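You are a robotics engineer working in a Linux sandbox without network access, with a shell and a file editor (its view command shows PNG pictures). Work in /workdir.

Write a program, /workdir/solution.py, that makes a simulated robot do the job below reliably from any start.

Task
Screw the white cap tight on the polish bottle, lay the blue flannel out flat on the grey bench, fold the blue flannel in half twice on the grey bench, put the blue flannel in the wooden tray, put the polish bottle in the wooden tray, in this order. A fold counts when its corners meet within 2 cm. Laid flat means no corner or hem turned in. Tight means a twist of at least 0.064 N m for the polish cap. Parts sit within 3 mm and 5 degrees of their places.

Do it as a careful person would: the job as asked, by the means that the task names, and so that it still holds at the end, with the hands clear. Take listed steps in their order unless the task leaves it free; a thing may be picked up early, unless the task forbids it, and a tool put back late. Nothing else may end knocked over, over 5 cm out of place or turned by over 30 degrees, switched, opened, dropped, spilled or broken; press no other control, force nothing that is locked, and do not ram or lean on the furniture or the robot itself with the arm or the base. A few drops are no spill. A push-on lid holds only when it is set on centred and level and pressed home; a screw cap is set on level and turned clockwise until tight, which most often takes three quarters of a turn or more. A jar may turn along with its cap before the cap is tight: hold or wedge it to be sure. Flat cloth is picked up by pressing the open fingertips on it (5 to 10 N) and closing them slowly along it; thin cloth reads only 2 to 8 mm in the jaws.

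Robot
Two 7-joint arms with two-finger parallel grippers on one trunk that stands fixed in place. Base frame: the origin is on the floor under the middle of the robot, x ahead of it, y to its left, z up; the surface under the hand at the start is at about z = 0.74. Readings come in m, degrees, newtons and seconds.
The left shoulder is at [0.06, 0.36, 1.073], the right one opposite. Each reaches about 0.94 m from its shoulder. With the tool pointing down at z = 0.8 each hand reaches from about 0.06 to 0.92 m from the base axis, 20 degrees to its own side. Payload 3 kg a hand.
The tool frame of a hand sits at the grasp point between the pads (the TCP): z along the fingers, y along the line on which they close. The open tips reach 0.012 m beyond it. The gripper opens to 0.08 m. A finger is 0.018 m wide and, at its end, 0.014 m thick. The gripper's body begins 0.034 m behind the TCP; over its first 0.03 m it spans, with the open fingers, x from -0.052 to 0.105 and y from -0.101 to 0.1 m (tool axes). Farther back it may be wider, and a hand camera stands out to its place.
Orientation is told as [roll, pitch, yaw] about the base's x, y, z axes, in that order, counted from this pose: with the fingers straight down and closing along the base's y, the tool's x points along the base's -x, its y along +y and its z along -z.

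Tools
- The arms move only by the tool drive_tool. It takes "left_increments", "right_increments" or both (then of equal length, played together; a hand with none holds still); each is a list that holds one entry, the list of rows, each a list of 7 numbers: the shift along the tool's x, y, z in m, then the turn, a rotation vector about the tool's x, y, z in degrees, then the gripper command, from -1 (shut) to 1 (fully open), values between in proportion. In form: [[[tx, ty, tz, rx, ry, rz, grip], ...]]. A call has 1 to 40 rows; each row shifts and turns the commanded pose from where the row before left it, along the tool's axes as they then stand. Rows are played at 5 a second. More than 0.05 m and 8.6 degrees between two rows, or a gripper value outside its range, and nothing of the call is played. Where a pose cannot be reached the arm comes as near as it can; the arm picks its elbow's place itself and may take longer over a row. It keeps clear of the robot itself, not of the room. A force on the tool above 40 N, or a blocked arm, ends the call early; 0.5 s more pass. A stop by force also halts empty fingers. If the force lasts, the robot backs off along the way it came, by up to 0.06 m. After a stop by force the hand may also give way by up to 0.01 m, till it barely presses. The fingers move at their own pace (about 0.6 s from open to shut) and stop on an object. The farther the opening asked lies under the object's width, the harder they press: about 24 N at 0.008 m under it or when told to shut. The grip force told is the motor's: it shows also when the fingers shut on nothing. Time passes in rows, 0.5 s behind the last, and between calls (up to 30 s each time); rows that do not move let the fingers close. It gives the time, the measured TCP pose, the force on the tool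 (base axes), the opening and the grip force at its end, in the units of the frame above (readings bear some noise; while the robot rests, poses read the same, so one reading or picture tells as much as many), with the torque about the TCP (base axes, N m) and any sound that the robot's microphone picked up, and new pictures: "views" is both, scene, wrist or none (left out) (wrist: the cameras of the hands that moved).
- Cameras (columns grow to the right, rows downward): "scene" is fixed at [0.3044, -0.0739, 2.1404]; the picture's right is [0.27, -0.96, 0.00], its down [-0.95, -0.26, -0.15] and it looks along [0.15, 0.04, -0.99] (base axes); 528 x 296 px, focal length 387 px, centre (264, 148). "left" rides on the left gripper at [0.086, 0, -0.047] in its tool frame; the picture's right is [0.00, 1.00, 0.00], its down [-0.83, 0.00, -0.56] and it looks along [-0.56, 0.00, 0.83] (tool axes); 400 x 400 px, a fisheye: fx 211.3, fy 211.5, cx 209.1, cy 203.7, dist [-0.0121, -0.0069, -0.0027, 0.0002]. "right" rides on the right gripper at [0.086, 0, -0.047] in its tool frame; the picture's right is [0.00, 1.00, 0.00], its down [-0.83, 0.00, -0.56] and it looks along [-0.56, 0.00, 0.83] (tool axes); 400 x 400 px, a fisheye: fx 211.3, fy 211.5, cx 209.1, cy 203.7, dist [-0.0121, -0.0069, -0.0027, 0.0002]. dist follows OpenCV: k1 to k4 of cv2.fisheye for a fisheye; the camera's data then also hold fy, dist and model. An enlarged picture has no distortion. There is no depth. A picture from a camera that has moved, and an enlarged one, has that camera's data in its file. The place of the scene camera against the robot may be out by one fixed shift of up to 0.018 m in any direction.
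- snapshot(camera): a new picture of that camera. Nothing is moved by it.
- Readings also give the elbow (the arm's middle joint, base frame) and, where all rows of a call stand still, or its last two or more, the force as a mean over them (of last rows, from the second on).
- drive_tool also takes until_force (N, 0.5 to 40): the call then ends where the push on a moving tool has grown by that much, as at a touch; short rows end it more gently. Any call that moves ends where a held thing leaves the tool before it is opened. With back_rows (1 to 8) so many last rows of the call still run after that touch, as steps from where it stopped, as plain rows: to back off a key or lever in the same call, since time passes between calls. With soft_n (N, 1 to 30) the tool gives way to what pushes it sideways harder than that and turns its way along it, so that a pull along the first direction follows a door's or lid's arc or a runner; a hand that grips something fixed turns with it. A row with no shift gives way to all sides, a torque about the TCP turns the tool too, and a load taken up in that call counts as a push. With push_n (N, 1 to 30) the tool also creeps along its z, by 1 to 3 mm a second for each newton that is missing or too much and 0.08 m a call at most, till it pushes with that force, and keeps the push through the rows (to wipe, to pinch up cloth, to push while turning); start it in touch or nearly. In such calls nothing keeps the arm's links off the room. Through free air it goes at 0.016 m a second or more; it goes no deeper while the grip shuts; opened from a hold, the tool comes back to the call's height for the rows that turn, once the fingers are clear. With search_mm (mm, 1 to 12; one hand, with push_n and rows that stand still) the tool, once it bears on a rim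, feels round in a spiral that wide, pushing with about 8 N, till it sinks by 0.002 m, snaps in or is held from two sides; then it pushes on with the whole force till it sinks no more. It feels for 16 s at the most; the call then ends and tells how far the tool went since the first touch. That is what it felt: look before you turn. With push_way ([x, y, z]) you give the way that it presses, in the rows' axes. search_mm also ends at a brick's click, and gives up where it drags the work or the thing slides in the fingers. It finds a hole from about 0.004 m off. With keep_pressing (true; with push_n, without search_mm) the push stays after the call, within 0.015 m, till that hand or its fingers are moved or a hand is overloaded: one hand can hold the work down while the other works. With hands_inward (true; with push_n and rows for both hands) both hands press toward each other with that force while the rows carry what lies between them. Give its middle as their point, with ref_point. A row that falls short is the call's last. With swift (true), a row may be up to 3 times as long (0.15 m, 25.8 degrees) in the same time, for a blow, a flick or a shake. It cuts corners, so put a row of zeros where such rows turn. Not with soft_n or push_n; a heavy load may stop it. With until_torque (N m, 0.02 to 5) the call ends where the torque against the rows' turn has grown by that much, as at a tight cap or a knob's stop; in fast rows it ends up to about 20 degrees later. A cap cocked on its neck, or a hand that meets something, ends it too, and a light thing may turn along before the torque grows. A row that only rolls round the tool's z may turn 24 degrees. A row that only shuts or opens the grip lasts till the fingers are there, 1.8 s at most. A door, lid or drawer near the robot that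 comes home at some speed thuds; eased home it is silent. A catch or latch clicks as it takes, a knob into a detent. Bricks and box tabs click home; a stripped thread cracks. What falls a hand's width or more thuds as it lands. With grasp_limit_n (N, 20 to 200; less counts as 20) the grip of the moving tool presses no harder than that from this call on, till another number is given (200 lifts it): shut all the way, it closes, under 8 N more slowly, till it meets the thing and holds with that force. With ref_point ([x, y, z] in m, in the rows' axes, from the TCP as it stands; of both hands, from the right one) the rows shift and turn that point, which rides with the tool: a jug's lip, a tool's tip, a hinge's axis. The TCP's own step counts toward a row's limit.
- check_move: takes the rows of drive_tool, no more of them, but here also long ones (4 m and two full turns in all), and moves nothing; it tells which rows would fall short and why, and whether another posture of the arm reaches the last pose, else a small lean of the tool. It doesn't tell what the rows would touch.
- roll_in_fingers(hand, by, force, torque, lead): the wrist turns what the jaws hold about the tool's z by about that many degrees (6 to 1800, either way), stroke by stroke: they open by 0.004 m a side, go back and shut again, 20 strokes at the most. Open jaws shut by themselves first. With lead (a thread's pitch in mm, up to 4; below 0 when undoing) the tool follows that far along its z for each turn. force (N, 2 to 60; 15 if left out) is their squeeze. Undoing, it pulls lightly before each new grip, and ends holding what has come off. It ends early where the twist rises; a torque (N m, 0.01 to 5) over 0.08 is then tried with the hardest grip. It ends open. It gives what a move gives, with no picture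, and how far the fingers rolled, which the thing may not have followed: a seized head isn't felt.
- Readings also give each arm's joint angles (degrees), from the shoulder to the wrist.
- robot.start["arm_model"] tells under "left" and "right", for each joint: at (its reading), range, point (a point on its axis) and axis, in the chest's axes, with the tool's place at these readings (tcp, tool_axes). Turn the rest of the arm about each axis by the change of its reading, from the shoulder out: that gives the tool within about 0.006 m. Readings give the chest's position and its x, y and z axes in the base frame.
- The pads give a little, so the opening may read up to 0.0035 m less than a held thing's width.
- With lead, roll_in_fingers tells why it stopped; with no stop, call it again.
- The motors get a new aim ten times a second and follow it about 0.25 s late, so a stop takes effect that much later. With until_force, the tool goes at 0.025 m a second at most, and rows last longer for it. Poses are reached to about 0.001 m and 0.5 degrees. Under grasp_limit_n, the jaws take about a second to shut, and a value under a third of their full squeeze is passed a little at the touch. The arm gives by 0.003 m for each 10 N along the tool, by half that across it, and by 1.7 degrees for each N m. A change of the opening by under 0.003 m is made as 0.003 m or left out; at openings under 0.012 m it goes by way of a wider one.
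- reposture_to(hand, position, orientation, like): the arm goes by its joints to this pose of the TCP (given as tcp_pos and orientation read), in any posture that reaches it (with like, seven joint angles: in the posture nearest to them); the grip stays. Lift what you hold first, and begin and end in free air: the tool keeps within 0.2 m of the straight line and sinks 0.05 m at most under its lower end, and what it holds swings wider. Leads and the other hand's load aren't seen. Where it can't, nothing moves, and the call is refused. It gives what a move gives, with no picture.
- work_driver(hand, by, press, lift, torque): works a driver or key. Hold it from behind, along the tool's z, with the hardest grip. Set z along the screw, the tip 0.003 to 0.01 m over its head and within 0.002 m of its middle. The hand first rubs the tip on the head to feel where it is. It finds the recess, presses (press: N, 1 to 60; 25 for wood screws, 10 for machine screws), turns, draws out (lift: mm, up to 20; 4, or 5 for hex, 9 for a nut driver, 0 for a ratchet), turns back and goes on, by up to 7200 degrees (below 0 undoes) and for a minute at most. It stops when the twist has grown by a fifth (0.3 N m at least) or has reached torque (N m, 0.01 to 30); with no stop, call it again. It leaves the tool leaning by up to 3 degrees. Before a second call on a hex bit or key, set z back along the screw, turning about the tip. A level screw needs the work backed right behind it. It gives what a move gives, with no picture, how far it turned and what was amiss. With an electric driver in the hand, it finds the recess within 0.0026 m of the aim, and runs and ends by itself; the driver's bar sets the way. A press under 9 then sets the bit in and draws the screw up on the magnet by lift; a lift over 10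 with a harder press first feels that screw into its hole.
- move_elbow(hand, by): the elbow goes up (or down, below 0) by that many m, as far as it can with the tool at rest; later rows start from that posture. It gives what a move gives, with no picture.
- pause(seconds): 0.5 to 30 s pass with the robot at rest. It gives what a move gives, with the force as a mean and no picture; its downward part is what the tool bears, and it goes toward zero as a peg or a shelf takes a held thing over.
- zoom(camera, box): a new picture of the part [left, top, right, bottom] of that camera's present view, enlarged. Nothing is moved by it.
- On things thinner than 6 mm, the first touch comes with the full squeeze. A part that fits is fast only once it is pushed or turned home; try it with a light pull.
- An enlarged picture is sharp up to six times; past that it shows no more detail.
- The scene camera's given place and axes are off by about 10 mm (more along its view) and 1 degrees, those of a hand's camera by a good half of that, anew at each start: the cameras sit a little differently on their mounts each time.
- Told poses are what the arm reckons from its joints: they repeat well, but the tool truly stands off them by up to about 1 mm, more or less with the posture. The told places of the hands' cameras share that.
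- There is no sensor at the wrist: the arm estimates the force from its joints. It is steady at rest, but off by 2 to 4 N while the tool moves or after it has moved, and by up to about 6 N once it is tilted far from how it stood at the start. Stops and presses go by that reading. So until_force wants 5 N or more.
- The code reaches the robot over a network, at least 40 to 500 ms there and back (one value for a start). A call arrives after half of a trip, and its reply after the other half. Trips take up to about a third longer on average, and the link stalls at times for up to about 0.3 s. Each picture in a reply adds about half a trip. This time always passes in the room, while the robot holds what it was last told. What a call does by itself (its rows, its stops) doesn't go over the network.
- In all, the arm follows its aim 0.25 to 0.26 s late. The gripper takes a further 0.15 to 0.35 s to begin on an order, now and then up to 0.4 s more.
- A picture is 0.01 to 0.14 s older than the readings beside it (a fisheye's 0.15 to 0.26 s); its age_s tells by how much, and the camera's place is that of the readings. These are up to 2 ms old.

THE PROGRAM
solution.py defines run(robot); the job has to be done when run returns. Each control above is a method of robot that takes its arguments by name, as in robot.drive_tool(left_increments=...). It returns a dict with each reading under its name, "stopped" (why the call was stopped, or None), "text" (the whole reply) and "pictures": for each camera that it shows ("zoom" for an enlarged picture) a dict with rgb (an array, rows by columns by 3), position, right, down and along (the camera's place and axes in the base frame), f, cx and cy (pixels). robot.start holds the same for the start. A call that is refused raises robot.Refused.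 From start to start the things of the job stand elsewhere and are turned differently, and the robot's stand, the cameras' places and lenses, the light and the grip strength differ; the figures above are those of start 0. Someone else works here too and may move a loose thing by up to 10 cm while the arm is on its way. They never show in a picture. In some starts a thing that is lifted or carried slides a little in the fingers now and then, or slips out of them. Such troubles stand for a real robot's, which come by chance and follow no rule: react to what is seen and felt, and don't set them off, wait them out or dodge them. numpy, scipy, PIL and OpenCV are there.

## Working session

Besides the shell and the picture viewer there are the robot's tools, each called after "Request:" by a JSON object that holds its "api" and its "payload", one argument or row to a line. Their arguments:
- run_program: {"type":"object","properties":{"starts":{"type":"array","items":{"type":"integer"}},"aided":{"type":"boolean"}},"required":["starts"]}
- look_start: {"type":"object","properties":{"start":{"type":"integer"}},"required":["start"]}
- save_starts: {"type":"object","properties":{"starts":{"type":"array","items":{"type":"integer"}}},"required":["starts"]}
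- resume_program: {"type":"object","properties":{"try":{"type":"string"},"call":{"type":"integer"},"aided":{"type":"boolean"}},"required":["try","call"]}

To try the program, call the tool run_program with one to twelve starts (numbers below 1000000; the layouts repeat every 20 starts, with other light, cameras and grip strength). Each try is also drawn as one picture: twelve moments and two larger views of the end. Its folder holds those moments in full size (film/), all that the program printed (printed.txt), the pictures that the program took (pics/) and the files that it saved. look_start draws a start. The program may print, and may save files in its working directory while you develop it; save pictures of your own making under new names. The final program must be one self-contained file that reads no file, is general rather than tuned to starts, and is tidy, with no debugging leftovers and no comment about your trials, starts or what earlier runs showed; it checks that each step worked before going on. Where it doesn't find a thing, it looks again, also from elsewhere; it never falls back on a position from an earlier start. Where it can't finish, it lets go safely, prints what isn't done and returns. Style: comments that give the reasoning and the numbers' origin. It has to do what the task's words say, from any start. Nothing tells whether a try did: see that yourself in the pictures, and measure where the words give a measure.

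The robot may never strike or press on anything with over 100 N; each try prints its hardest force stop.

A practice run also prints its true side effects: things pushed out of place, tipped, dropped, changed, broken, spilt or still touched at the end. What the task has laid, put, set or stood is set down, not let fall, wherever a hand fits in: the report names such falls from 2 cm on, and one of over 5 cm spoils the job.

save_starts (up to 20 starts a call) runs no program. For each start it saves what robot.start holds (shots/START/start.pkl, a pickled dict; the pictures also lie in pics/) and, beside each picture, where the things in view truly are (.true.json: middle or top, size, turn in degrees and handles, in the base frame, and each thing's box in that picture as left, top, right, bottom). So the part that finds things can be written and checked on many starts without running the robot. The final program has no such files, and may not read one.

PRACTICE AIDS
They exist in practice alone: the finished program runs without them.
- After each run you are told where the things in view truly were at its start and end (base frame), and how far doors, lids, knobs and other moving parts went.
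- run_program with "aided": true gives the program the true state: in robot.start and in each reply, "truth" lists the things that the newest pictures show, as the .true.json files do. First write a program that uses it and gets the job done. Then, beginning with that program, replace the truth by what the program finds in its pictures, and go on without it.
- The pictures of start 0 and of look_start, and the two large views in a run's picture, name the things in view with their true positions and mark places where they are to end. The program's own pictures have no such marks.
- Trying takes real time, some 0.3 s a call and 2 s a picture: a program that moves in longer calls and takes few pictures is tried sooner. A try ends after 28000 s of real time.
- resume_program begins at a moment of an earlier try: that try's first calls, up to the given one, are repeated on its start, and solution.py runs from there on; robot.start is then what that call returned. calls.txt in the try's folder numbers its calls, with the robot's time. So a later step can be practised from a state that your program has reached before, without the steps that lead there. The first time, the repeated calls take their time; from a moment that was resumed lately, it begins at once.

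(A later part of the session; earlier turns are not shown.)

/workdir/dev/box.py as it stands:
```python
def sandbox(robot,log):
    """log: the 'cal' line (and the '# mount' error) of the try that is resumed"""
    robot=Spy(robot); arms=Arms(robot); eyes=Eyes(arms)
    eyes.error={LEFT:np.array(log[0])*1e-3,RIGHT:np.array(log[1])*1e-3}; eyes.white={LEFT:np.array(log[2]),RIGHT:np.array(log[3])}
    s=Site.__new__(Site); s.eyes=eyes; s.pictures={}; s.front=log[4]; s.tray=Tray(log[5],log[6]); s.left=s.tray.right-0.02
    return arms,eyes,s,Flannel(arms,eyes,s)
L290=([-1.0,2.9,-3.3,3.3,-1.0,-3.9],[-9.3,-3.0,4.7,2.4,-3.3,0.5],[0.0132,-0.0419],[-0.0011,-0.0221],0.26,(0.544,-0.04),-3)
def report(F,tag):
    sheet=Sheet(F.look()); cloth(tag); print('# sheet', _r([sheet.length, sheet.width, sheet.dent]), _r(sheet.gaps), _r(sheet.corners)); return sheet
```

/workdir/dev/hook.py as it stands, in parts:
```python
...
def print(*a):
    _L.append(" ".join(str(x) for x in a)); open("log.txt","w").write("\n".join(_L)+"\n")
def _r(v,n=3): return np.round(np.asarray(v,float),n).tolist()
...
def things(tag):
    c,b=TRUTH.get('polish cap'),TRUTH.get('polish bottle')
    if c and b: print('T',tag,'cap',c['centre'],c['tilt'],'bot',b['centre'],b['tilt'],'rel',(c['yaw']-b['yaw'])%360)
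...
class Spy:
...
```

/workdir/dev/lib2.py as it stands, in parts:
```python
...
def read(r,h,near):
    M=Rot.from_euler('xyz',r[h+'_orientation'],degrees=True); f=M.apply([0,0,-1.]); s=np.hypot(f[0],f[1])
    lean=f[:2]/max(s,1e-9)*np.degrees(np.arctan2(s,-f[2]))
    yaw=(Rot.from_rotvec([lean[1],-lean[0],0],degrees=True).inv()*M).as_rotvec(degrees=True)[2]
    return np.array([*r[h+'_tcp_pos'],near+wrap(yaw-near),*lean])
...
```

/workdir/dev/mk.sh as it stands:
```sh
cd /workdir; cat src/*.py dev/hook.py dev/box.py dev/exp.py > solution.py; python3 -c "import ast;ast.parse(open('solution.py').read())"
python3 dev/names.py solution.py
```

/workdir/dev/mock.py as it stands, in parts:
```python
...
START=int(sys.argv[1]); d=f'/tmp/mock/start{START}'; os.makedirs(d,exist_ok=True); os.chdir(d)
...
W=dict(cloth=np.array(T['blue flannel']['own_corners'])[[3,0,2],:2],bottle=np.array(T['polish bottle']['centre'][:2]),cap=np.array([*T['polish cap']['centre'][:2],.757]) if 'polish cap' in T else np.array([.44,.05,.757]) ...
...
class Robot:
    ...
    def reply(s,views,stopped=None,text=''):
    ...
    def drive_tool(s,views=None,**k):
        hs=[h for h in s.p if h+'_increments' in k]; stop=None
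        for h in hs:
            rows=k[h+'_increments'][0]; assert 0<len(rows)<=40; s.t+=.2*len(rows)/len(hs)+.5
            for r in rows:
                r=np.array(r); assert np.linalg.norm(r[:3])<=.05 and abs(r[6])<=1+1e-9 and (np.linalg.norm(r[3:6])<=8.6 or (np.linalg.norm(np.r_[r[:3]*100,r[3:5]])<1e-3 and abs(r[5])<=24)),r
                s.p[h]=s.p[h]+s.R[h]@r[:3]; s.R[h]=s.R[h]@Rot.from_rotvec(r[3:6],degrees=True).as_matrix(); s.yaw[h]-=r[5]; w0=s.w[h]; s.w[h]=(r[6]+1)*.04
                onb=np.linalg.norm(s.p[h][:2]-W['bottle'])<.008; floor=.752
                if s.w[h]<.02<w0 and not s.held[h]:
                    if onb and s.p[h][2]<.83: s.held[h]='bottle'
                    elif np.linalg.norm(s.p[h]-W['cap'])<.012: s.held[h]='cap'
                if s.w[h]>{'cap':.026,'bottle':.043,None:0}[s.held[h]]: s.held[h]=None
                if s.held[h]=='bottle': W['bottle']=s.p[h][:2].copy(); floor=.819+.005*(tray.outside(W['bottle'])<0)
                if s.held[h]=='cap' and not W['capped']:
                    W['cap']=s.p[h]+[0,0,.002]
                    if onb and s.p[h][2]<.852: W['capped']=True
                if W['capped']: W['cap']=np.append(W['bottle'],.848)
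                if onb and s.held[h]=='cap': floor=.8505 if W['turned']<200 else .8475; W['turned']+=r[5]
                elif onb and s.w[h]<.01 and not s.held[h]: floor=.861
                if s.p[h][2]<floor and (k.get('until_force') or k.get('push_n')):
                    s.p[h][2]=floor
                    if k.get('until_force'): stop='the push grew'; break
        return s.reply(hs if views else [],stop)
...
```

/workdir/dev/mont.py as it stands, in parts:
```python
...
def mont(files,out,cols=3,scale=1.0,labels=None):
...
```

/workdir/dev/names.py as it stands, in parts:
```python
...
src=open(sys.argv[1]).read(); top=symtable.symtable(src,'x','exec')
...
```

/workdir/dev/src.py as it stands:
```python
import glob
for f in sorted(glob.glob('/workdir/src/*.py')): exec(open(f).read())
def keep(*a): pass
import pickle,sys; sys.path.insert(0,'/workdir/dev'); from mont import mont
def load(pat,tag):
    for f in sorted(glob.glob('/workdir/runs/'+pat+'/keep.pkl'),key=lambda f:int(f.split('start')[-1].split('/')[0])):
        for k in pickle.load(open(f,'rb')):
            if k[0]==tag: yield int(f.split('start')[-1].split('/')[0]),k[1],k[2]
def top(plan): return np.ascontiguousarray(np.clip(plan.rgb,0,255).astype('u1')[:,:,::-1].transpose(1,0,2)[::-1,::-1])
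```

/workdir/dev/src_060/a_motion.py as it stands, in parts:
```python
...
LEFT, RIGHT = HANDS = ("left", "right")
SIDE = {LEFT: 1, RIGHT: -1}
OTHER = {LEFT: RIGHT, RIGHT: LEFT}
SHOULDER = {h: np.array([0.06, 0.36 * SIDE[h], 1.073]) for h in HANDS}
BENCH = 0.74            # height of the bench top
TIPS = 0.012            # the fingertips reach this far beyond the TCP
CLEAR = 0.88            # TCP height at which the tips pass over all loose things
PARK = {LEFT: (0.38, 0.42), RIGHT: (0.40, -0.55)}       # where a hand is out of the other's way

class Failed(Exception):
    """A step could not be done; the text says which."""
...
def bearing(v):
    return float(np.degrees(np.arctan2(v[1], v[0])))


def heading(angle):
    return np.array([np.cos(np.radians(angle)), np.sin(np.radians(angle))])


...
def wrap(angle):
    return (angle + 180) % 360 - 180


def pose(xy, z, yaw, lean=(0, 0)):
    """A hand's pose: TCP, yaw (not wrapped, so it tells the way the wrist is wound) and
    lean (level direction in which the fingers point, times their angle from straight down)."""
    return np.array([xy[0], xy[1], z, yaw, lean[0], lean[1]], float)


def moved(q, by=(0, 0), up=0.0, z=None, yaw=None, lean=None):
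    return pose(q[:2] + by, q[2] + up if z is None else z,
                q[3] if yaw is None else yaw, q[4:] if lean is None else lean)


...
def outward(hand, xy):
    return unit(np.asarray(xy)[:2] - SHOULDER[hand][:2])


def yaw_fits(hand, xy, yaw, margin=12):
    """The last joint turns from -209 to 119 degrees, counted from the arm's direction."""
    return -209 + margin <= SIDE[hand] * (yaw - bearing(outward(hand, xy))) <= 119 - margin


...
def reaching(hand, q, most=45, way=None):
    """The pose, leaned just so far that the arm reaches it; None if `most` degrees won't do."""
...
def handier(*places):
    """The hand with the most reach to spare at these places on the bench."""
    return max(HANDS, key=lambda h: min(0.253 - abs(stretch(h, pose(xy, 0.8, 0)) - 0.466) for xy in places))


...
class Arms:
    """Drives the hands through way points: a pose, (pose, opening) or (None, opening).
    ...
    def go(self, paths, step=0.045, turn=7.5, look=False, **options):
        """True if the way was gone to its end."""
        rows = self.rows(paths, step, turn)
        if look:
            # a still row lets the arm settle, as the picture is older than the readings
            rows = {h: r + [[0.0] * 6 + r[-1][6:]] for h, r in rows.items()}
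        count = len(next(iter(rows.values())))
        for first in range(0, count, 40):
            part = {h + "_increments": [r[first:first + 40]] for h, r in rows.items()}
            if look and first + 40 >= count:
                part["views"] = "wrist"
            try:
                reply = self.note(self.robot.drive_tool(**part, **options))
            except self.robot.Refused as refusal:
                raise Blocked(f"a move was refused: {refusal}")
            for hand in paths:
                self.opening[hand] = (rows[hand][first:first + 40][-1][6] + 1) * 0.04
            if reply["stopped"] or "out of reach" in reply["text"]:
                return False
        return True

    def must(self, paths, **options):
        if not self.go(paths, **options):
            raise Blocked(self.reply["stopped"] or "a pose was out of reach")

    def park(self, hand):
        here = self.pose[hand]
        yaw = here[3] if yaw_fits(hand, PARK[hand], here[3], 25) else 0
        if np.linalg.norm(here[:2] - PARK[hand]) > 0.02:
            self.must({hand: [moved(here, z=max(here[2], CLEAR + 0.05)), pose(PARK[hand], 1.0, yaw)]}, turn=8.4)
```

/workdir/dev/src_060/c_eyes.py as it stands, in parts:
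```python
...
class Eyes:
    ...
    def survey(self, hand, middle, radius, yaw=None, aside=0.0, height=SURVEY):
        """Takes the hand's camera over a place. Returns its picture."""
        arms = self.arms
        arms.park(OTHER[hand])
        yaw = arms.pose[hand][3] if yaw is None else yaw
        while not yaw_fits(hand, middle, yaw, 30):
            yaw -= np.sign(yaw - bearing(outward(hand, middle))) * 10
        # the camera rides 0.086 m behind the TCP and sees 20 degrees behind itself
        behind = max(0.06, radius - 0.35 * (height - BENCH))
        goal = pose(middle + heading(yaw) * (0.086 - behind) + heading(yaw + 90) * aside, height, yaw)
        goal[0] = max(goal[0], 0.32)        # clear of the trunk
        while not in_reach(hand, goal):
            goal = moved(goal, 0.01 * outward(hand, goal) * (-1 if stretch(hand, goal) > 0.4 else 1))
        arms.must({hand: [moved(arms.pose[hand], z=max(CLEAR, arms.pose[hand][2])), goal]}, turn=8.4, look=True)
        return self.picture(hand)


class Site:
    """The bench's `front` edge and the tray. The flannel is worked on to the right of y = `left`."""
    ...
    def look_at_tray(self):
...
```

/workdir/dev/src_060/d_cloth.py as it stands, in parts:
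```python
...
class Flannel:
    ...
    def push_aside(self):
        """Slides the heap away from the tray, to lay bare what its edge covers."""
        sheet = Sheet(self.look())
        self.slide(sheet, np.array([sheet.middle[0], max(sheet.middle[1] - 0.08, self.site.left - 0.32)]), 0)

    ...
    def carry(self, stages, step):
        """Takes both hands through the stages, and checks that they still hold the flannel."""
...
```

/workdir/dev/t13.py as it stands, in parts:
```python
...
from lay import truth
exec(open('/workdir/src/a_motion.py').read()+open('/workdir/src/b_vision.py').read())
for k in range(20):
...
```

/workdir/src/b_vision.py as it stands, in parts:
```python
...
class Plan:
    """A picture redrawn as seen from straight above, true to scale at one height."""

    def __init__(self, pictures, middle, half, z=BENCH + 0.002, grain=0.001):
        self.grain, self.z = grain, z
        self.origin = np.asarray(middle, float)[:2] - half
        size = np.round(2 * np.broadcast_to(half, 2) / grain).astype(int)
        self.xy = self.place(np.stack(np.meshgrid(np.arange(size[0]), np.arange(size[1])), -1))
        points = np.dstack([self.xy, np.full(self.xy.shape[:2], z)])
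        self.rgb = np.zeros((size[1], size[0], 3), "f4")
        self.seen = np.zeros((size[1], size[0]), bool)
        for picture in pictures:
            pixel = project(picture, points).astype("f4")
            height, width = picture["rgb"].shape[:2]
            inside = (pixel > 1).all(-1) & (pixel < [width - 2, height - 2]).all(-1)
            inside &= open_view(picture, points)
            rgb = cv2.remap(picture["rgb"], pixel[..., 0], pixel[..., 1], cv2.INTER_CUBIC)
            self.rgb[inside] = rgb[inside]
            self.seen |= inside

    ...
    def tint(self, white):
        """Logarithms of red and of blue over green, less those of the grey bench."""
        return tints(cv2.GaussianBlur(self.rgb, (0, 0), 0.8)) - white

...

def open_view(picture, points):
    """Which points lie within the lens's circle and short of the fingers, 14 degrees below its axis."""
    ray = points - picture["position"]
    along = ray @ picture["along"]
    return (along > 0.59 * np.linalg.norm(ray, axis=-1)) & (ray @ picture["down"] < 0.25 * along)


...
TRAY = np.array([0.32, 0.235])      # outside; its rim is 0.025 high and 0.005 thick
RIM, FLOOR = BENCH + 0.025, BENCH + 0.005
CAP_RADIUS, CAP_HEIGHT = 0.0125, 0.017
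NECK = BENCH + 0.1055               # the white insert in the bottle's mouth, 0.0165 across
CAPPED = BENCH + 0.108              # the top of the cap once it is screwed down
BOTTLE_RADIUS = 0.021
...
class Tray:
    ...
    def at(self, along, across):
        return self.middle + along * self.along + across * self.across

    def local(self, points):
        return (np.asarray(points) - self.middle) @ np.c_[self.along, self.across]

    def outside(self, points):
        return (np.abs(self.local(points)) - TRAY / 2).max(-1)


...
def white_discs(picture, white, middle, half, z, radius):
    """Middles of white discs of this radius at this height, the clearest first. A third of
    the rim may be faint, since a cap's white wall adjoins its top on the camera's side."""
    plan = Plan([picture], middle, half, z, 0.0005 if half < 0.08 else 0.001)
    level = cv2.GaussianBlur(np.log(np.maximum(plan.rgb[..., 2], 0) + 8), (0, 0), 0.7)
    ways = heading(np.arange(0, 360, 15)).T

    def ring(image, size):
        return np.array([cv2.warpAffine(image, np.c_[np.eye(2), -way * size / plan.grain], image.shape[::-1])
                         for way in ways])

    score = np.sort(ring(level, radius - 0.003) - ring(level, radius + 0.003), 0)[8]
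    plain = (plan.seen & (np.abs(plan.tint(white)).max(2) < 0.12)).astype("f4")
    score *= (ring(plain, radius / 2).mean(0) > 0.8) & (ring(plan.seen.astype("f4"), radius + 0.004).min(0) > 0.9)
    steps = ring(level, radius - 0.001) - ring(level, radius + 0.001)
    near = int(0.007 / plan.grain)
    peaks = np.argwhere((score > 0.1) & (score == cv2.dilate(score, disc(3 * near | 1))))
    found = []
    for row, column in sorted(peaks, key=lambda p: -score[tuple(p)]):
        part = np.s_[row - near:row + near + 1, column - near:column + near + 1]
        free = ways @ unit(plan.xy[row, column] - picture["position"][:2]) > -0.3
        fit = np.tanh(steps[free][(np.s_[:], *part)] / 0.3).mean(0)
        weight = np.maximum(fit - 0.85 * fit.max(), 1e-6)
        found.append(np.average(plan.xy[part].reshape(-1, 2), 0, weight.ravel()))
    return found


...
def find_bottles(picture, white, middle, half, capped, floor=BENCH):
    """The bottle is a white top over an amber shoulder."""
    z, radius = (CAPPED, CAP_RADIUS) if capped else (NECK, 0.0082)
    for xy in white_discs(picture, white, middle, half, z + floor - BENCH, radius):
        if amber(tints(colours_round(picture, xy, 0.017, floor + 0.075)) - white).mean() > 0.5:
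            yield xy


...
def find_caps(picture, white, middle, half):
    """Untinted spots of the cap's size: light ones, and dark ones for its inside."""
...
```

```bash
cd /workdir && cat > src/e_bottle.py <<'E'


# ---------------------------------------------------------------- the bottle

CAP_GRIP = 0.015                # TCP over the ground for taking the cap: the tips stay 0.003 m off it
SEATED = NECK + 0.005           # TCP height when the cap so held sits on the thread; it screws down 0.005 m
BODY_GRIP = 0.079               # TCP over the bottle's foot: the pads under its shoulder, the palm over its cap
EYE = 0.045                     # TCP over the cap and over the neck for a last look: the same, so errors cancel


class Bottle:
    def __init__(self, arms, eyes, site, flannel):
        self.arms, self.eyes, self.site, self.flannel = arms, eyes, site, flannel
        self.xy = self.cap = self.lie = None
        self.capped, self.pushes = False, 0
        for hand, picture in site.pictures.items():
            view = picture, eyes.white[hand], np.array([site.front + 0.14, site.tray.middle[1]]), 0.33
            self.xy = self.bottle_in(*view) if self.xy is None else self.xy
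            self.cap = self.cap_in(*view) if self.cap is None else self.cap

    def ground(self, xy):
        return FLOOR if self.site.tray.outside(xy) < 0 else BENCH

    # Each finder takes a picture and the square to search in it, and returns a place or None.

    def bottle_in(self, picture, white, middle, half):
        return next((xy for capped in (self.capped, not self.capped)
                     for xy in find_bottles(picture, white, middle, half, capped, self.ground(middle))), None)

    def cap_in(self, picture, white, middle, half):
        """Also notes how the cap lies."""
        caps = [cap for cap in find_caps(picture, white, middle, half) if cap.xy[0] > self.site.front]
        self.lie = min(caps, key=lambda cap: abs(cap.sides[1] - 2 * CAP_RADIUS), default=None)
        return self.lie and self.lie.xy

    def cap_top_in(self, picture, white, middle, _):
        tops = white_discs(picture, white, middle, 0.03, self.ground(middle) + CAP_HEIGHT, CAP_RADIUS)
        return tops[0] if tops else None

    def search(self, finder, guess):
        """Looks from above where a thing was last, then all along the bench's front and into the tray."""
        site = self.site
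        places = [np.array([site.front + x, site.tray.middle[1] + y])
                  for x, y in ((0.12, 0), (0.12, -0.2), (0.12, 0.2), (0.12, -0.4), (0.36, 0), (0.36, -0.3))]
        if guess is not None:
            places = [guess] + sorted(places, key=lambda xy: np.linalg.norm(xy - guess))
        for xy in places:
            hand = handier(xy)
            picture = self.eyes.survey(hand, xy, 0.12, 0, height=1.04)
            found = finder(picture, self.eyes.white[hand], xy, 0.2)
            keep('search', picture, self.eyes.white[hand], xy, found)  # DEV
            if found is not None:
                return found
        return None

    def home_in(self, hand, finder, q, past=0.0):
        """Brings the hand to pose q, or so far past it, and then over the thing that it sees
        there, which may have been moved meanwhile. Returns the thing's place, or None."""
        arms = self.arms
        for _ in range(4):
            goal = moved(q, past * heading(q[3]))
            if np.linalg.norm((goal - arms.pose[hand])[:2]) > 0.015 or abs(goal[3] - arms.pose[hand][3]) > 5:
                arms.must({hand: [moved(arms.pose[hand], z=max(CLEAR, arms.pose[hand][2])),
                                  moved(goal, z=max(CLEAR, goal[2]))]}, turn=8.4)
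            arms.must({hand: [goal]}, look=True, **({"until_force": 8} if goal[2] < CLEAR else {}))
            picture, white = self.eyes.picture(hand), self.eyes.white[hand]
            xy = finder(picture, white, q[:2], 0.06)
            keep('home', picture, white, q, xy, finder.__name__)  # DEV
            if xy is None or np.linalg.norm(xy - q[:2]) < 0.005 + past / 8:
                return xy
            q = moved(q, xy - q[:2])
        return None

    def locate(self):
        self.xy = self.search(self.bottle_in, self.xy)
        if self.xy is None:
            raise Failed("the bottle is not to be seen")

    def release(self, hand, opening):
        """Takes the load off, since the arm would spring down by as much as it gives, and opens."""
        arms = self.arms
        push = max(0, arms.reply[hand + "_contact_force"][2])
        arms.go({hand: [moved(arms.pose[hand], up=0.0003 * push), None]})
        arms.go({hand: [(None, opening)]})

    def check_width(self, hand, width):
        if not -0.0035 < self.arms.width[hand] - width < 0.002:
            raise Failed("the jaws do not hold what they should")

    def free_yaw(self, hand, xy):
        """The yaw at which the gripper keeps off the bottle and its fingers off the tray's rim."""
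        def cost(yaw):
            ahead, aside = (self.xy - xy) @ np.c_[heading(yaw), heading(yaw + 90)]
            body = min(max(abs(ahead) - 0.035, abs(aside) - 0.1), max(abs(ahead + 0.03) - 0.08, abs(aside) - 0.035))
            rim = np.abs(self.site.tray.outside(xy + np.outer([-0.03, 0.03], heading(yaw + 90)))).min()
            return max(0, 0.045 - body) + max(0, 0.018 - rim) + abs(yaw - straight) * 1e-5

        straight = bearing(outward(hand, xy))
        return min((straight + off for off in range(-180, 181, 10) if yaw_fits(hand, xy, straight + off)), key=cost)

    def find_cap(self):
        """Looks straight down on the cap. Returns the hand that does so."""
        for _ in range(5):
            if self.cap is not None:
                hand = handier(self.cap, self.xy)
                self.arms.park(OTHER[hand])
                above = pose(self.cap, CLEAR, self.free_yaw(hand, self.cap))
                seen = self.home_in(hand, self.cap_in, above, past=0.086)
                if seen is not None:
                    self.cap = seen
                    return hand
            self.cap = self.search(self.cap_in, self.xy if self.cap is None else self.cap)
            if self.cap is None and self.pushes < 2:
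                self.pushes += 1
                self.flannel.push_aside()
            elif self.cap is None:
                break
        self.capped = True      # the bottle is the one place left to try
        raise Failed("the cap is not to be seen")

    def grip_cap(self, hand, q):
        arms = self.arms
        arms.must({hand: [moved(q, up=0.025)]})
        arms.must({hand: [q]}, step=0.005, until_force=6)
        arms.must({hand: [(None, 0.0)]})

    def put_cap(self, hand, lean):
        """Sets the cap down in the tray, where it cannot roll off and the hand has room to lean."""
        arms, tray = self.arms, self.site.tray
        self.cap = tray.at(-0.045, 0)
        q = pose(self.cap, FLOOR + 0.017 + lean * 0.00008, bearing(tray.along) - 180 * SIDE[hand], lean * tray.along)
        arms.must({hand: [moved(arms.pose[hand], z=CLEAR), moved(q, z=CLEAR, lean=(0, 0)), moved(q, up=0.02)]}, turn=8.4)
        arms.go({hand: [q]}, step=0.004, until_force=6)
        arms.must({hand: [(None, arms.width[hand] + 0.01)] * 4})
        arms.must({hand: [moved(q, up=0.04), moved(q, z=CLEAR, lean=(0, 0))]}, turn=8.4)

    def tip_over(self, hand):
        """Tips a cap that lies on its side or open end up onto its next face, which takes up to 62
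        degrees. The gripper's body lets the hand lean 22 toward its camera and 50 away from it."""
        arms, tray, axis = self.arms, self.site.tray, self.lie.axis
        q = pose(self.cap, self.ground(self.cap) + CAP_GRIP, self.free_yaw(hand, self.cap))
        if np.linalg.norm(self.cap - tray.at(-0.045, 0)) < 0.05:
            back = bearing(tray.along) - 180 * SIDE[hand]
            yaw = back if axis is None else back + wrap(2 * (axis - back)) / 2
            yaw = yaw if yaw_fits(hand, q, yaw) else yaw + 180 * SIDE[hand]
            q = moved(q, up=0.002, yaw=yaw, lean=22 * heading(yaw))
        arms.must({hand: [(moved(q, z=CLEAR), 0.046)]}, turn=8.4)
        self.grip_cap(hand, q)
        if arms.width[hand] < CAP_HEIGHT - 0.004:
            raise Failed("the cap is not in the jaws")
        self.put_cap(hand, 50)
        things('tipped')  # DEV

    def take_cap(self):
        """Returns the hand that holds it, open end down."""
        arms = self.arms
        for _ in range(8):
            hand = self.find_cap()
            print('# lie', _r(1000 * self.lie.sides, 1), self.lie.upright, self.lie.axis, TRUTH.get('polish cap'))  # DEV
            if self.lie.upright:
                break
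            self.tip_over(hand)
        else:
            raise Failed("the cap does not stand upright")
        yaw, ground = self.free_yaw(hand, self.cap), self.ground(self.cap)
        arms.must({hand: [(None, 0.046)]})
        xy = self.home_in(hand, self.cap_top_in, pose(self.cap, ground + CAP_HEIGHT + EYE, yaw))
        if xy is None:
            raise Failed("the cap is not where it was")
        self.grip_cap(hand, pose(xy, ground + CAP_GRIP, yaw))
        self.check_width(hand, 2 * CAP_RADIUS)
        arms.must({hand: [pose(xy, NECK + EYE, yaw)]}, step=0.03)
        return hand

    def wound_back(self, hand):
        """The yaw from which the wrist can turn 290 degrees clockwise."""
        return bearing(outward(hand, self.xy)) + 150 - 45 * SIDE[hand]

    def set_cap(self, hand):
        """The cap clears the neck by 0.0013 m; where it bears on the rim, it is tried a little aside."""
        arms = self.arms
        for _ in range(3):
            yaw, here = self.wound_back(hand), arms.pose[hand]
            arms.must({hand: [moved(here, yaw=yaw if yaw_fits(hand, here, yaw) else yaw - 60)]}, turn=20)
            xy = self.home_in(hand, self.bottle_in, pose(self.xy, NECK + EYE, yaw))
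            self.check_width(hand, 2 * CAP_RADIUS)
            if xy is None:
                xy = self.bottle_in(self.eyes.survey(hand, self.xy, 0.12, height=1.04), self.eyes.white[hand], self.xy, 0.2)
                self.xy = self.xy if xy is None else xy
                continue
            for off in [0] + [0.0018 * heading(yaw + angle) for angle in (90, 270, 30, 210, 150, 330)]:
                self.xy = xy + off
                q = pose(self.xy, SEATED + 0.013, yaw)
                arms.must({hand: [moved(arms.pose[hand], z=max(q[2], arms.pose[hand][2])), moved(q, up=0.002), q]}, step=0.01)
                touched = not arms.go({hand: [moved(q, up=-0.019)]}, step=0.002, until_force=5)
                things('set')  # DEV
                self.check_width(hand, 2 * CAP_RADIUS)
                if touched and arms.pose[hand][2] < SEATED + 0.003:
                    self.capped = True
                    return
            arms.must({hand: [moved(arms.pose[hand], z=NECK + EYE)]})
        self.put_cap(hand, 0)
        raise Failed("the cap does not go on the bottle's neck")

    def turn_cap(self, hand):
        """Turns the cap clockwise while pressing the bottle onto the bench. It takes a turn and a half
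        to its stop; then the bottle turns along, against a friction of 26 N x 0.3 x 0.014 m = 0.11 N m."""
        arms, yaw = self.arms, self.wound_back(hand)
        for push, angle in ((12, 290), (12, 270), (20, 150), (26, 45)):
            if arms.opening[hand] > 0:
                arms.must({hand: [pose(self.xy, max(arms.pose[hand][2], SEATED - 0.002), arms.pose[hand][3])]})
                arms.must({hand: [moved(arms.pose[hand], yaw=yaw)]}, turn=20)
                arms.must({hand: [pose(self.xy, SEATED - 0.003, yaw), (None, 0.0)]})
            self.check_width(hand, 2 * CAP_RADIUS)
            here = arms.pose[hand]
            arms.must({hand: [None] * int(push / 4) + [moved(here, yaw=here[3] - angle)]},
                      turn=min(20, angle / 8), push_n=push)
            things('turned')  # DEV
            self.xy = arms.pose[hand][:2]
            self.release(hand, 0.04)

    def cap_height(self, hand):
        """Feels how far the top stands over that of a cap that is screwed down; a bare neck gives -0.005."""
        arms = self.arms
        arms.must({hand: [(moved(arms.pose[hand], z=max(arms.pose[hand][2], CAPPED + EYE)), 0.04)]})
        xy = self.home_in(hand, self.bottle_in, pose(self.xy, CAPPED + EYE, arms.pose[hand][3]))
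        if xy is None:
            raise Failed("the bottle is not where it was")
        self.xy, q = xy, pose(xy, CAPPED + TIPS + 0.015, arms.pose[hand][3])
        arms.must({hand: [q, (None, 0.0)]})
        arms.go({hand: [moved(q, up=-0.025)]}, step=0.002, until_force=5)
        height = arms.pose[hand][2] - TIPS - CAPPED
        print('# cap height', height)  # DEV
        arms.must({hand: [q, (None, 0.04)]})
        return height

    def let_go(self):
        """Sets down what a hand still holds, and lifts both hands clear."""
        arms = self.arms
        for hand in HANDS:
            if arms.opening[hand] < 0.002 and arms.width[hand] > 0.01:
                arms.go({hand: [moved(arms.pose[hand], z=BENCH + CAP_GRIP)]}, until_force=5)
                self.release(hand, min(0.08, arms.width[hand] + 0.02))
            if arms.pose[hand][2] < CLEAR:
                arms.go({hand: [moved(arms.pose[hand], z=CLEAR + 0.02)]})

    def close(self):
        """Screws the cap on tight."""
        arms, lost = self.arms, self.xy is None
        for _ in range(10):
            try:
                if lost:
                    self.locate()
                if self.capped:
                    hand = handier(self.xy)
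                    arms.park(OTHER[hand])
                    arms.must({hand: [pose(self.xy, CAPPED + EYE, self.wound_back(hand) - 150)]}, turn=8.4)
                    self.capped = self.cap_height(hand) > -0.0025
                if not self.capped:
                    hand = self.take_cap()
                    self.set_cap(hand)
                self.turn_cap(hand)
                if abs(self.cap_height(hand)) < 0.0017:
                    return
            except Failed as trouble:
                print('# trouble', trouble); things('trouble')  # DEV
                self.let_go()
                lost = True
        raise Failed("the cap is not screwed on")

    def move(self, spot):
        """Stands the capped bottle on a spot."""
        arms = self.arms
        for _ in range(5):
            try:
                hand = handier(self.xy, spot)
                arms.park(OTHER[hand])
                # it is taken with the lean that the far end of its way needs, so that it stays upright
                far = max(self.xy, spot, key=lambda xy: np.linalg.norm(xy - SHOULDER[hand][:2]))
                q = reaching(hand, pose(far, BENCH + BODY_GRIP, bearing(outward(hand, far))), 25)
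                if q is None:
                    raise Failed("the bottle's place is out of reach")
                arms.must({hand: [(moved(arms.pose[hand], z=max(arms.pose[hand][2], CLEAR)), 0.07)]})
                xy = self.home_in(hand, self.bottle_in, moved(q, self.xy - far, z=CAPPED + EYE))
                if xy is None:
                    raise Failed("the bottle is not where it was")
                start, end = (moved(q, place - far, z=self.ground(place) + BODY_GRIP) for place in (xy, spot))
                arms.must({hand: [moved(start, z=CAPPED + 0.03)]})
                arms.must({hand: [start]}, until_force=6)
                arms.must({hand: [(None, 0.0)]})
                self.xy = xy
                self.check_width(hand, 2 * BOTTLE_RADIUS)
                over = RIM + BODY_GRIP + 0.017
                arms.must({hand: [moved(start, z=over), moved(end, z=over), moved(end, up=0.02)]}, step=0.02)
                self.xy = spot
                arms.go({hand: [moved(end, up=-0.008)]}, step=0.003, until_force=5)
                self.release(hand, 0.07)
                arms.must({hand: [moved(arms.pose[hand], z=CAPPED + EYE + 0.02)]}, look=True)
                things('moved')  # DEV
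                seen = self.bottle_in(self.eyes.picture(hand), self.eyes.white[hand], spot, 0.06)
                if seen is not None and np.linalg.norm(seen - spot) < 0.015:
                    return
            except Failed as trouble:
                print('# trouble', trouble); things('trouble')  # DEV
                self.let_go()
            self.locate()
        raise Failed("the bottle could not be moved")

    def stand_aside(self):
        """The left gripper needs 0.19 m beside the flannel. The strip before the tray has room."""
        site, tray = self.site, self.site.tray
        if self.xy[1] < site.left + 0.19:
            near = tray.at(-TRAY[0] / 2, 0.085)
            self.move(np.array([(site.front + near[0]) / 2, max(near[1], site.left + 0.22)]))

    def into_tray(self, outline):
        """Stands it between the flannel, whose outline is given, and the tray's far end."""
        self.site.look_at_tray()
        tray = self.site.tray
        last = TRAY[0] / 2 - 0.005 - BOTTLE_RADIUS
        first = min(last, tray.local(outline)[:, 0].max() + BOTTLE_RADIUS)
        self.move(tray.at(min(first + 0.025, (first + last) / 2), 0.05))
E
python3 - <<'E'
p='src/a_motion.py'; s=open(p).read()
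s=s.replace("PARK = {LEFT: (0.38, 0.42), RIGHT: (0.40, -0.55)} ","PARK = {LEFT: (0.36, 0.62), RIGHT: (0.38, -0.68)} ")
s=s.replace('''            # a still row lets the arm settle, as the picture is older than the readings
            rows = {h: r + [[0.0] * 6 + r[-1][6:]] for h, r in rows.items()}''','''            # still rows let the arm settle, as the picture is up to 0.26 s older than the readings
            rows = {h: r + [[0.0] * 6 + r[-1][6:]] * 3 for h, r in rows.items()}''')
open(p,'w').write(s)
p='src/b_vision.py'; s=open(p).read()
s=s.replace("def __init__(self, pictures, middle, half, z=BENCH + 0.002, grain=0.001):","def __init__(self, pictures, middle, half, z=BENCH + 0.002, grain=0.001, below=0.25):")
s=s.replace("inside &= open_view(picture, points)","inside &= open_view(picture, points, below)")
s=s.replace('''def open_view(picture, points):
    """Which points lie within the lens's circle and short of the fingers, 14 degrees below its axis."""''','''def open_view(picture, points, below=0.25):
    """Which points lie within the lens's circle and short of the fingers, whose tips show
    14 degrees (a slope of 0.25) below its axis."""''')
s=s.replace('''(ray @ picture["down"] < 0.25 * along)''','''(ray @ picture["down"] < below * along)''')
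s=s.replace("plan = Plan([picture], middle, half, z, 0.0005 if half < 0.08 else 0.001)","plan = Plan([picture], middle, half, z, 0.0005 if half < 0.08 else 0.001, below=0.42)")
open(p,'w').write(s)
E
cat > dev/exp.py <<'E'
def run(robot):
    robot=Spy(robot); arms=Arms(robot); eyes=Eyes(arms); site=Site(eyes)
    flannel=Flannel(arms,eyes,site); b=Bottle(arms,eyes,site,flannel)
    try:
        if b.xy is None: b.locate()
        for k in range(2):
            try:
                hand=b.take_cap()
                here=arms.pose[hand]; t=site.tray
                spot=t.at(-0.02,-0.02) if k==0 and START%2 else np.array([site.front+0.16,site.left-0.03])
                arms.must({hand:[pose(spot,0.86,0,(0,0)),pose(spot,0.85,0,(-55,0))]}); arms.go({hand:[(None,0.06)]+[None]*8+[pose(spot,0.9,0)]})
                things('dropped'); b.cap=spot
            except Failed as e:
                print('# trouble',e); b.let_go()
        b.close(); b.stand_aside()
        t=site.tray
        b.into_tray(np.array([t.at(0.06,0)]))
        print('# DONE')
    except Failed as e: print('FAILED',e)
E
sh dev/mk.sh; for s in 0 6 11; do python3 dev/mock.py $s FAILED Not '# trouble' DONE | tail -5; done
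python3 - <<'E'
exec(open('/workdir/dev/src.py').read())
for s,th,T in load('060_*','home'):
    pic,white,q,xy=th
    cap=q[2]<0.83
    if cap and T['polish cap']['tilt']>5: continue
    t=np.array(T['polish cap' if cap else 'polish bottle']['centre'][:2])
    if np.linalg.norm(t-q[:2])>0.02: continue
    if cap: f=white_discs(pic,white,q[:2],0.03,BENCH+CAP_HEIGHT,CAP_RADIUS)
    else: f=[list(find_bottles(pic,white,q[:2],0.06,c,T['polish bottle']['foot_top_z'][0])) for c in (False,True)]; f=f[0]+[t+.05]+f[1]
    print(s,'cap' if cap else 'bot',[np.round(1000*(t-x),1).tolist() for x in f],end=' ; ')
E
```

```text
# trouble the jaws do not hold what they should
# trouble the jaws do not hold what they should
# trouble the jaws do not hold what they should
# trouble the jaws do not hold what they should
FAILED the cap is not screwed on
# trouble the jaws do not hold what they should
# trouble the jaws do not hold what they should
# trouble the jaws do not hold what they should
# trouble the jaws do not hold what they should
FAILED the cap is not screwed on
# trouble the jaws do not hold what they should
# trouble the jaws do not hold what they should
# trouble the jaws do not hold what they should
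# trouble the jaws do not hold what they should
FAILED the cap is not screwed on
960 cap [[2.1, -0.4]] ; 960 bot [[-0.7, 0.1], [-50.0, -50.0], [-1.5, 6.2]] ; 960 bot [[4.1, -8.9], [-50.0, -50.0], [0.4, -0.1]] ; 960 bot [[-50.0, -50.0], [-0.6, 0.8]] ; 960 bot [[-50.0, -50.0], [16.8, -6.4]] ; 960 bot [[-50.0, -50.0], [17.3, -6.5]] ; 960 bot [[18.9, -9.5], [-50.0, -50.0], [4.6, -2.4]] ; 960 bot [[17.5, -7.1], [-50.0, -50.0], [16.9, -6.3]] ; 961 cap [[0.4, 0.8]] ; 961 bot [[1.1, 0.0], [-50.0, -50.0]] ; 962 cap [[1.0, -2.2]] ; 962 cap [[1.3, -1.8]] ; 962 bot [[0.4, 1.0], [-50.0, -50.0], [-0.8, 8.1]] ; 962 bot [[-50.0, -50.0], [1.3, 0.2]] ; 963 cap [[0.2, -0.3]] ; 963 bot [[0.4, 0.9], [-50.0, -50.0], [1.6, 5.6]] ; 965 cap [[1.3, 1.3]] ; 965 bot [[-1.3, 0.3], [-50.0, -50.0]] ; 966 cap [[0.2, 0.4]] ; 966 bot [[-2.0, -4.1], [-50.0, -50.0]] ; 966 bot [[-2.2, -0.0], [-50.0, -50.0], [4.6, 2.9]] ; 968 cap [[-1.3, -0.9]] ; 968 bot [[2.5, -1.9], [-50.0, -50.0]] ; 968 bot [[1.7, -1.3], [-50.0, -50.0]] ; 969 cap [[0.1, 0.1]] ; 969 bot [[-0.4, 1.3], [-50.0, -50.0]] ; 971 cap [[1.1, 0.7]] ; 971 bot [[-0.2, -0.1], [-50.0, -50.0], [-2.4, 6.0]] ; 971 bot [[-50.0, -50.0], [1.0, 0.6]] ; 972 cap [[0.6, -0.4]] ; 972 bot [[1.2, -0.5], [-50.0, -50.0]] ; 973 cap [[-0.2, 0.0]] ; 973 bot [[0.5, -0.6], [-50.0, -50.0], [-3.4, 4.9]] ; 973 bot [[-50.0, -50.0], [-0.8, 0.8]] ; 973 bot [[-50.0, -50.0]] ; 973 bot [[21.8, -5.3], [-50.0, -50.0]] ; 973 bot [[-50.0, -50.0]] ; 973 bot [[-50.0, -50.0], [2.7, -1.6]] ; 976 cap [[0.2, 1.4]] ; 
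```

```bash
cd /workdir && cat > dev/t24.py <<'E'
exec(open('/workdir/dev/src.py').read())
ims=[]
for pat in ('060_start960','060_start973'):
  for s,th,T in list(load(pat,'home'))[-5:-2]:
    pic,white,q,xy=th
    t=np.array(T['polish bottle']['centre'][:2])
    p=Plan([pic],t,0.05,CAPPED+0.005,0.0005,0.42)
    print(s,_r(q) if 0 else np.round(q,3),t,np.round(pic['position'],3),np.round(p.tint(white)[100,100],2),p.rgb[100,100])
    ims.append(np.ascontiguousarray(np.clip(p.rgb,0,255).astype('u1')[:,:,::-1])); ims.append(cv2.resize(pic['rgb'][:,:,::-1],(200,200)))
mont(ims,'dev/m.png',6,1)
E
python3 dev/t24.py
```

```text
960 [  0.404   0.105   0.893 -26.705   0.      0.   ] [0.405 0.104] [0.332 0.146 0.941] [ 0.03 -0.04] [176. 168. 154.]
960 [ 7.5700e-01  1.1000e-02  8.9300e-01 -2.6597e+01  0.0000e+00  0.0000e+00] [0.753 0.011] [0.684 0.052 0.941] [ 0.02 -0.04] [156. 150. 137.]
960 [ 7.5600e-01  1.1000e-02  8.9300e-01 -2.6639e+01  0.0000e+00  0.0000e+00] [0.753 0.011] [0.684 0.053 0.94 ] [ 0.03 -0.04] [162. 154. 140.]
973 [  0.466   0.243   0.893 -15.993   0.      0.   ] [0.466 0.244] [0.395 0.266 0.935] [ 0.04 -0.04] [182. 187. 184.]
973 [  0.827   0.14    0.893 -15.991   0.      0.   ] [0.825 0.141] [0.755 0.161 0.934] [ 0.03 -0.03] [207. 213. 212.]
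973 [  0.828   0.139   0.893 -16.07    0.961  -0.277] [0.825 0.141] [0.757 0.16  0.931] [ 0.03 -0.04] [209. 217. 215.]
```

View /workdir/dev/m.png

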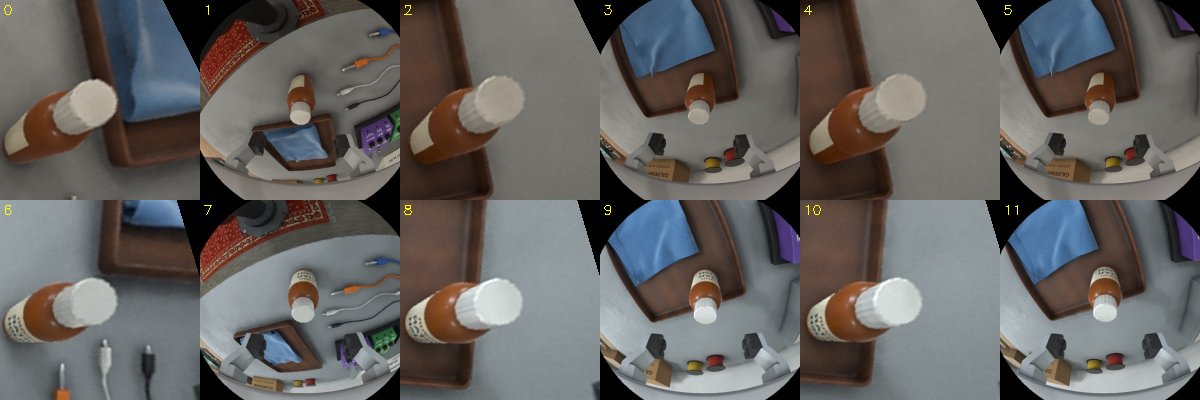

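```bash
cd /workdir && python3 - <<'E'
p='src/e_bottle.py'; s=open(p).read()
i=s.index('    def home_in('); j=s.index('    def locate(')
s=s[:i]+'''    def look_down(self, hand, finder, xy, yaw):
        """A thing's place as seen from straight above it, or None."""
        for _ in range(3):
            picture = self.eyes.survey(hand, xy, 0, yaw, height=0.93)
            seen = finder(picture, self.eyes.white[hand], xy, 0.075)
            keep('down', picture, self.eyes.white[hand], xy, seen, finder.__name__)  # DEV
            if seen is None or np.linalg.norm(seen - xy) < 0.015:
                break
            xy = seen
        return seen

    def home_in(self, hand, finder, q):
        """Brings the hand to pose q and then right over the thing that it sees there, which may
        have been moved meanwhile. Returns the thing's place, or None."""
        arms = self.arms
        arms.must({hand: [moved(arms.pose[hand], z=max(CLEAR, arms.pose[hand][2])), moved(q, z=max(CLEAR, q[2]))]}, turn=8.4)
        for _ in range(4):
            arms.must({hand: [q]}, look=True, **({"until_force": 8} if q[2] < CLEAR else {}))
            picture, white = self.eyes.picture(hand), self.eyes.white[hand]
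            xy = finder(picture, white, q[:2], 0.06)
            keep('home', picture, white, q, xy, finder.__name__)  # DEV
            if xy is None or np.linalg.norm(xy - q[:2]) < 0.005:
                return xy
            q = moved(q, xy - q[:2])
        return None

'''+s[j:]
s=s.replace('''                self.arms.park(OTHER[hand])
                above = pose(self.cap, CLEAR, self.free_yaw(hand, self.cap))
                seen = self.home_in(hand, self.cap_in, above, past=0.086)
''','''                seen = self.look_down(hand, self.cap_in, self.cap, self.free_yaw(hand, self.cap))
''')
s=s.replace('''        arms = self.arms
        arms.must({hand: [(moved(arms.pose[hand], z=max(arms.pose[hand][2], CAPPED + EYE)), 0.04)]})
        xy = self.home_in(hand, self.bottle_in, pose(self.xy, CAPPED + EYE, arms.pose[hand][3]))
        if xy is None:
            raise Failed("the bottle is not where it was")
        self.xy, q = xy, pose(xy, CAPPED + TIPS + 0.015, arms.pose[hand][3])
        arms.must({hand: [q, (None, 0.0)]})
''','''        arms = self.arms
        self.look_at(hand)
        q = pose(self.xy, CAPPED + TIPS + 0.015, arms.pose[hand][3])
        arms.must({hand: [(moved(q, up=0.02), 0.0), q, None]})
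''')
s=s.replace('''    def locate(self):''','''    def look_at(self, hand):
        seen = self.look_down(hand, self.bottle_in, self.xy, bearing(outward(hand, self.xy)))
        if seen is None:
            raise Failed("the bottle is not where it was")
        self.xy = seen

    def locate(self):''')
s=s.replace('''                    arms.park(OTHER[hand])
                    arms.must({hand: [pose(self.xy, CAPPED + EYE, self.wound_back(hand) - 150)]}, turn=8.4)
                    self.capped''','''                    self.capped''')
s=s.replace("        arms, lost = self.arms, self.xy is None\n","        lost = self.xy is None\n")
i=s.index('    def move(self, spot)'); j=s.index('    def stand_aside(')
s=s[:i]+'''    def carry(self, hand, spot):
        arms = self.arms
        # it is taken with the lean that the far end of its way needs, so that it stays upright
        far = max(self.xy, spot, key=lambda xy: np.linalg.norm(xy - SHOULDER[hand][:2]))
        q = reaching(hand, pose(far, BENCH + BODY_GRIP, bearing(outward(hand, far))), 25)
        if q is None:
            raise Failed("the bottle's place is out of reach")
        start, end = (moved(q, xy - far, z=self.ground(xy) + BODY_GRIP) for xy in (self.xy, spot))
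        arms.must({hand: [(moved(start, z=CAPPED + EYE), 0.07), moved(start, z=CAPPED + 0.03)]})
        arms.must({hand: [start]}, until_force=6)
        arms.must({hand: [(None, 0.0)]})
        self.check_width(hand, 2 * BOTTLE_RADIUS)
        over = RIM + BODY_GRIP + 0.017
        arms.must({hand: [moved(start, z=over), moved(end, z=over), moved(end, up=0.02)]}, step=0.02)
        self.xy = spot
        arms.go({hand: [moved(end, up=-0.008)]}, step=0.003, until_force=5)
        self.release(hand, 0.07)
        things('moved')  # DEV

    def move(self, spot):
        """Stands the capped bottle on a spot."""
        for _ in range(6):
            try:
                hand = handier(self.xy, spot)
                self.look_at(hand)
                if np.linalg.norm(self.xy - spot) < 0.012:
                    return
                self.carry(hand, spot)
            except Failed as trouble:
                print('# trouble', trouble); things('trouble')  # DEV
                self.let_go()
                self.locate()
        raise Failed("the bottle could not be moved")

'''+s[j:]
open(p,'w').write(s)
p='src/c_eyes.py'; s=open(p).read()
s=s.replace("behind = max(0.06, radius - 0.35 * (height - BENCH))","behind = max(min(0.06, radius), radius - 0.35 * (height - BENCH))")
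open(p,'w').write(s)
p='dev/mock.py'; s=open(p).read()
s=s.replace("                if s.w[h]>{'cap'","                if s.held[h]=='cap' and s.w[h]>.026 and not W['capped']: W['cap'][2]=.757+.005*(tray.outside(W['cap'][:2])<0)\n                if s.w[h]>{'cap'")
open(p,'w').write(s)
E
sh dev/mk.sh; for s in 0 7 11; do python3 dev/mock.py $s FAILED Not '# trouble' DONE | tail -5; done
```

```text
0 t=192

7 t=174

11 t=174
```

```bash
cd /workdir && tail -12 dev/mock.py; tail -5 /tmp/mock/start7/log.txt | cut -c1-150; grep -c . /tmp/mock/start7/log.txt
```

```text
    def new(self,*a,**k): r=old(self,*a,**k); fn(self,*a); return r
    setattr(F,name,new)
after('bring_near',lambda f,c:W.update(cloth=W['cloth']+R.p['right'][:2]-c.tip))
after('hang_and_lay',lambda f,a,b:W.update(cloth=rect((R.p['left']+R.p['right'])[:2]/2-[.196,0],0,.389,.311)))
after('draw_on',lambda f,s,by:W.update(cloth=W['cloth']+[by,0]))
after('fold_once',lambda f,*a:W.update(cloth=rect(f.middle,0,.196,.311)))
after('fold_again',lambda f,*a:W.update(cloth=rect(f.middle,0,.157,.196)))
after('slide',lambda f,s,m,t:W.update(cloth=rect(m,t+S['bearing'](s.ahead),s.length,s.width)))
after('gather',lambda f,g,s:W.update(cloth=rect(tray.at(-.04,0),S['bearing'](tray.along),.196,.157)) if len(g)==1 else None)
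if os.environ.get('BOX'): W['cloth']=rect(np.array([0.51,-0.30]),0,.314,.196) if os.environ['BOX']=='1' else np.array([[.304,-.189],[.288,-.503],[.679,-.527],[.693,-.222]])
S['run'](R); print(START,'t=%.0f'%R.t)
if os.path.exists('log.txt'): print(*[l[:150] for l in open('log.txt').read().split('\n') if l.startswith(tuple(sys.argv[2:]) or ('FAILED','Not'))],sep='\n')
88 release:1323 t172+0.9(0) l[0.811, 0.081, 0.824][0, -2, -20] w41.0 F[0, 0, 0]  
89 release:1324 t172+0.7(0) l[0.811, 0.081, 0.824][0, -2, -20] w70.0 F[0, 0, 0]  
T moved cap [0.36, 0.113, 0.748] 0 bot [0.481, -0.01, 0.792] 0 rel 101.0
90 survey:674 t174+1.9(0) l[0.798, 0.086, 0.93][0, 0, -20] w70.0 F[0, 0, 0]  
# DONE
104
```

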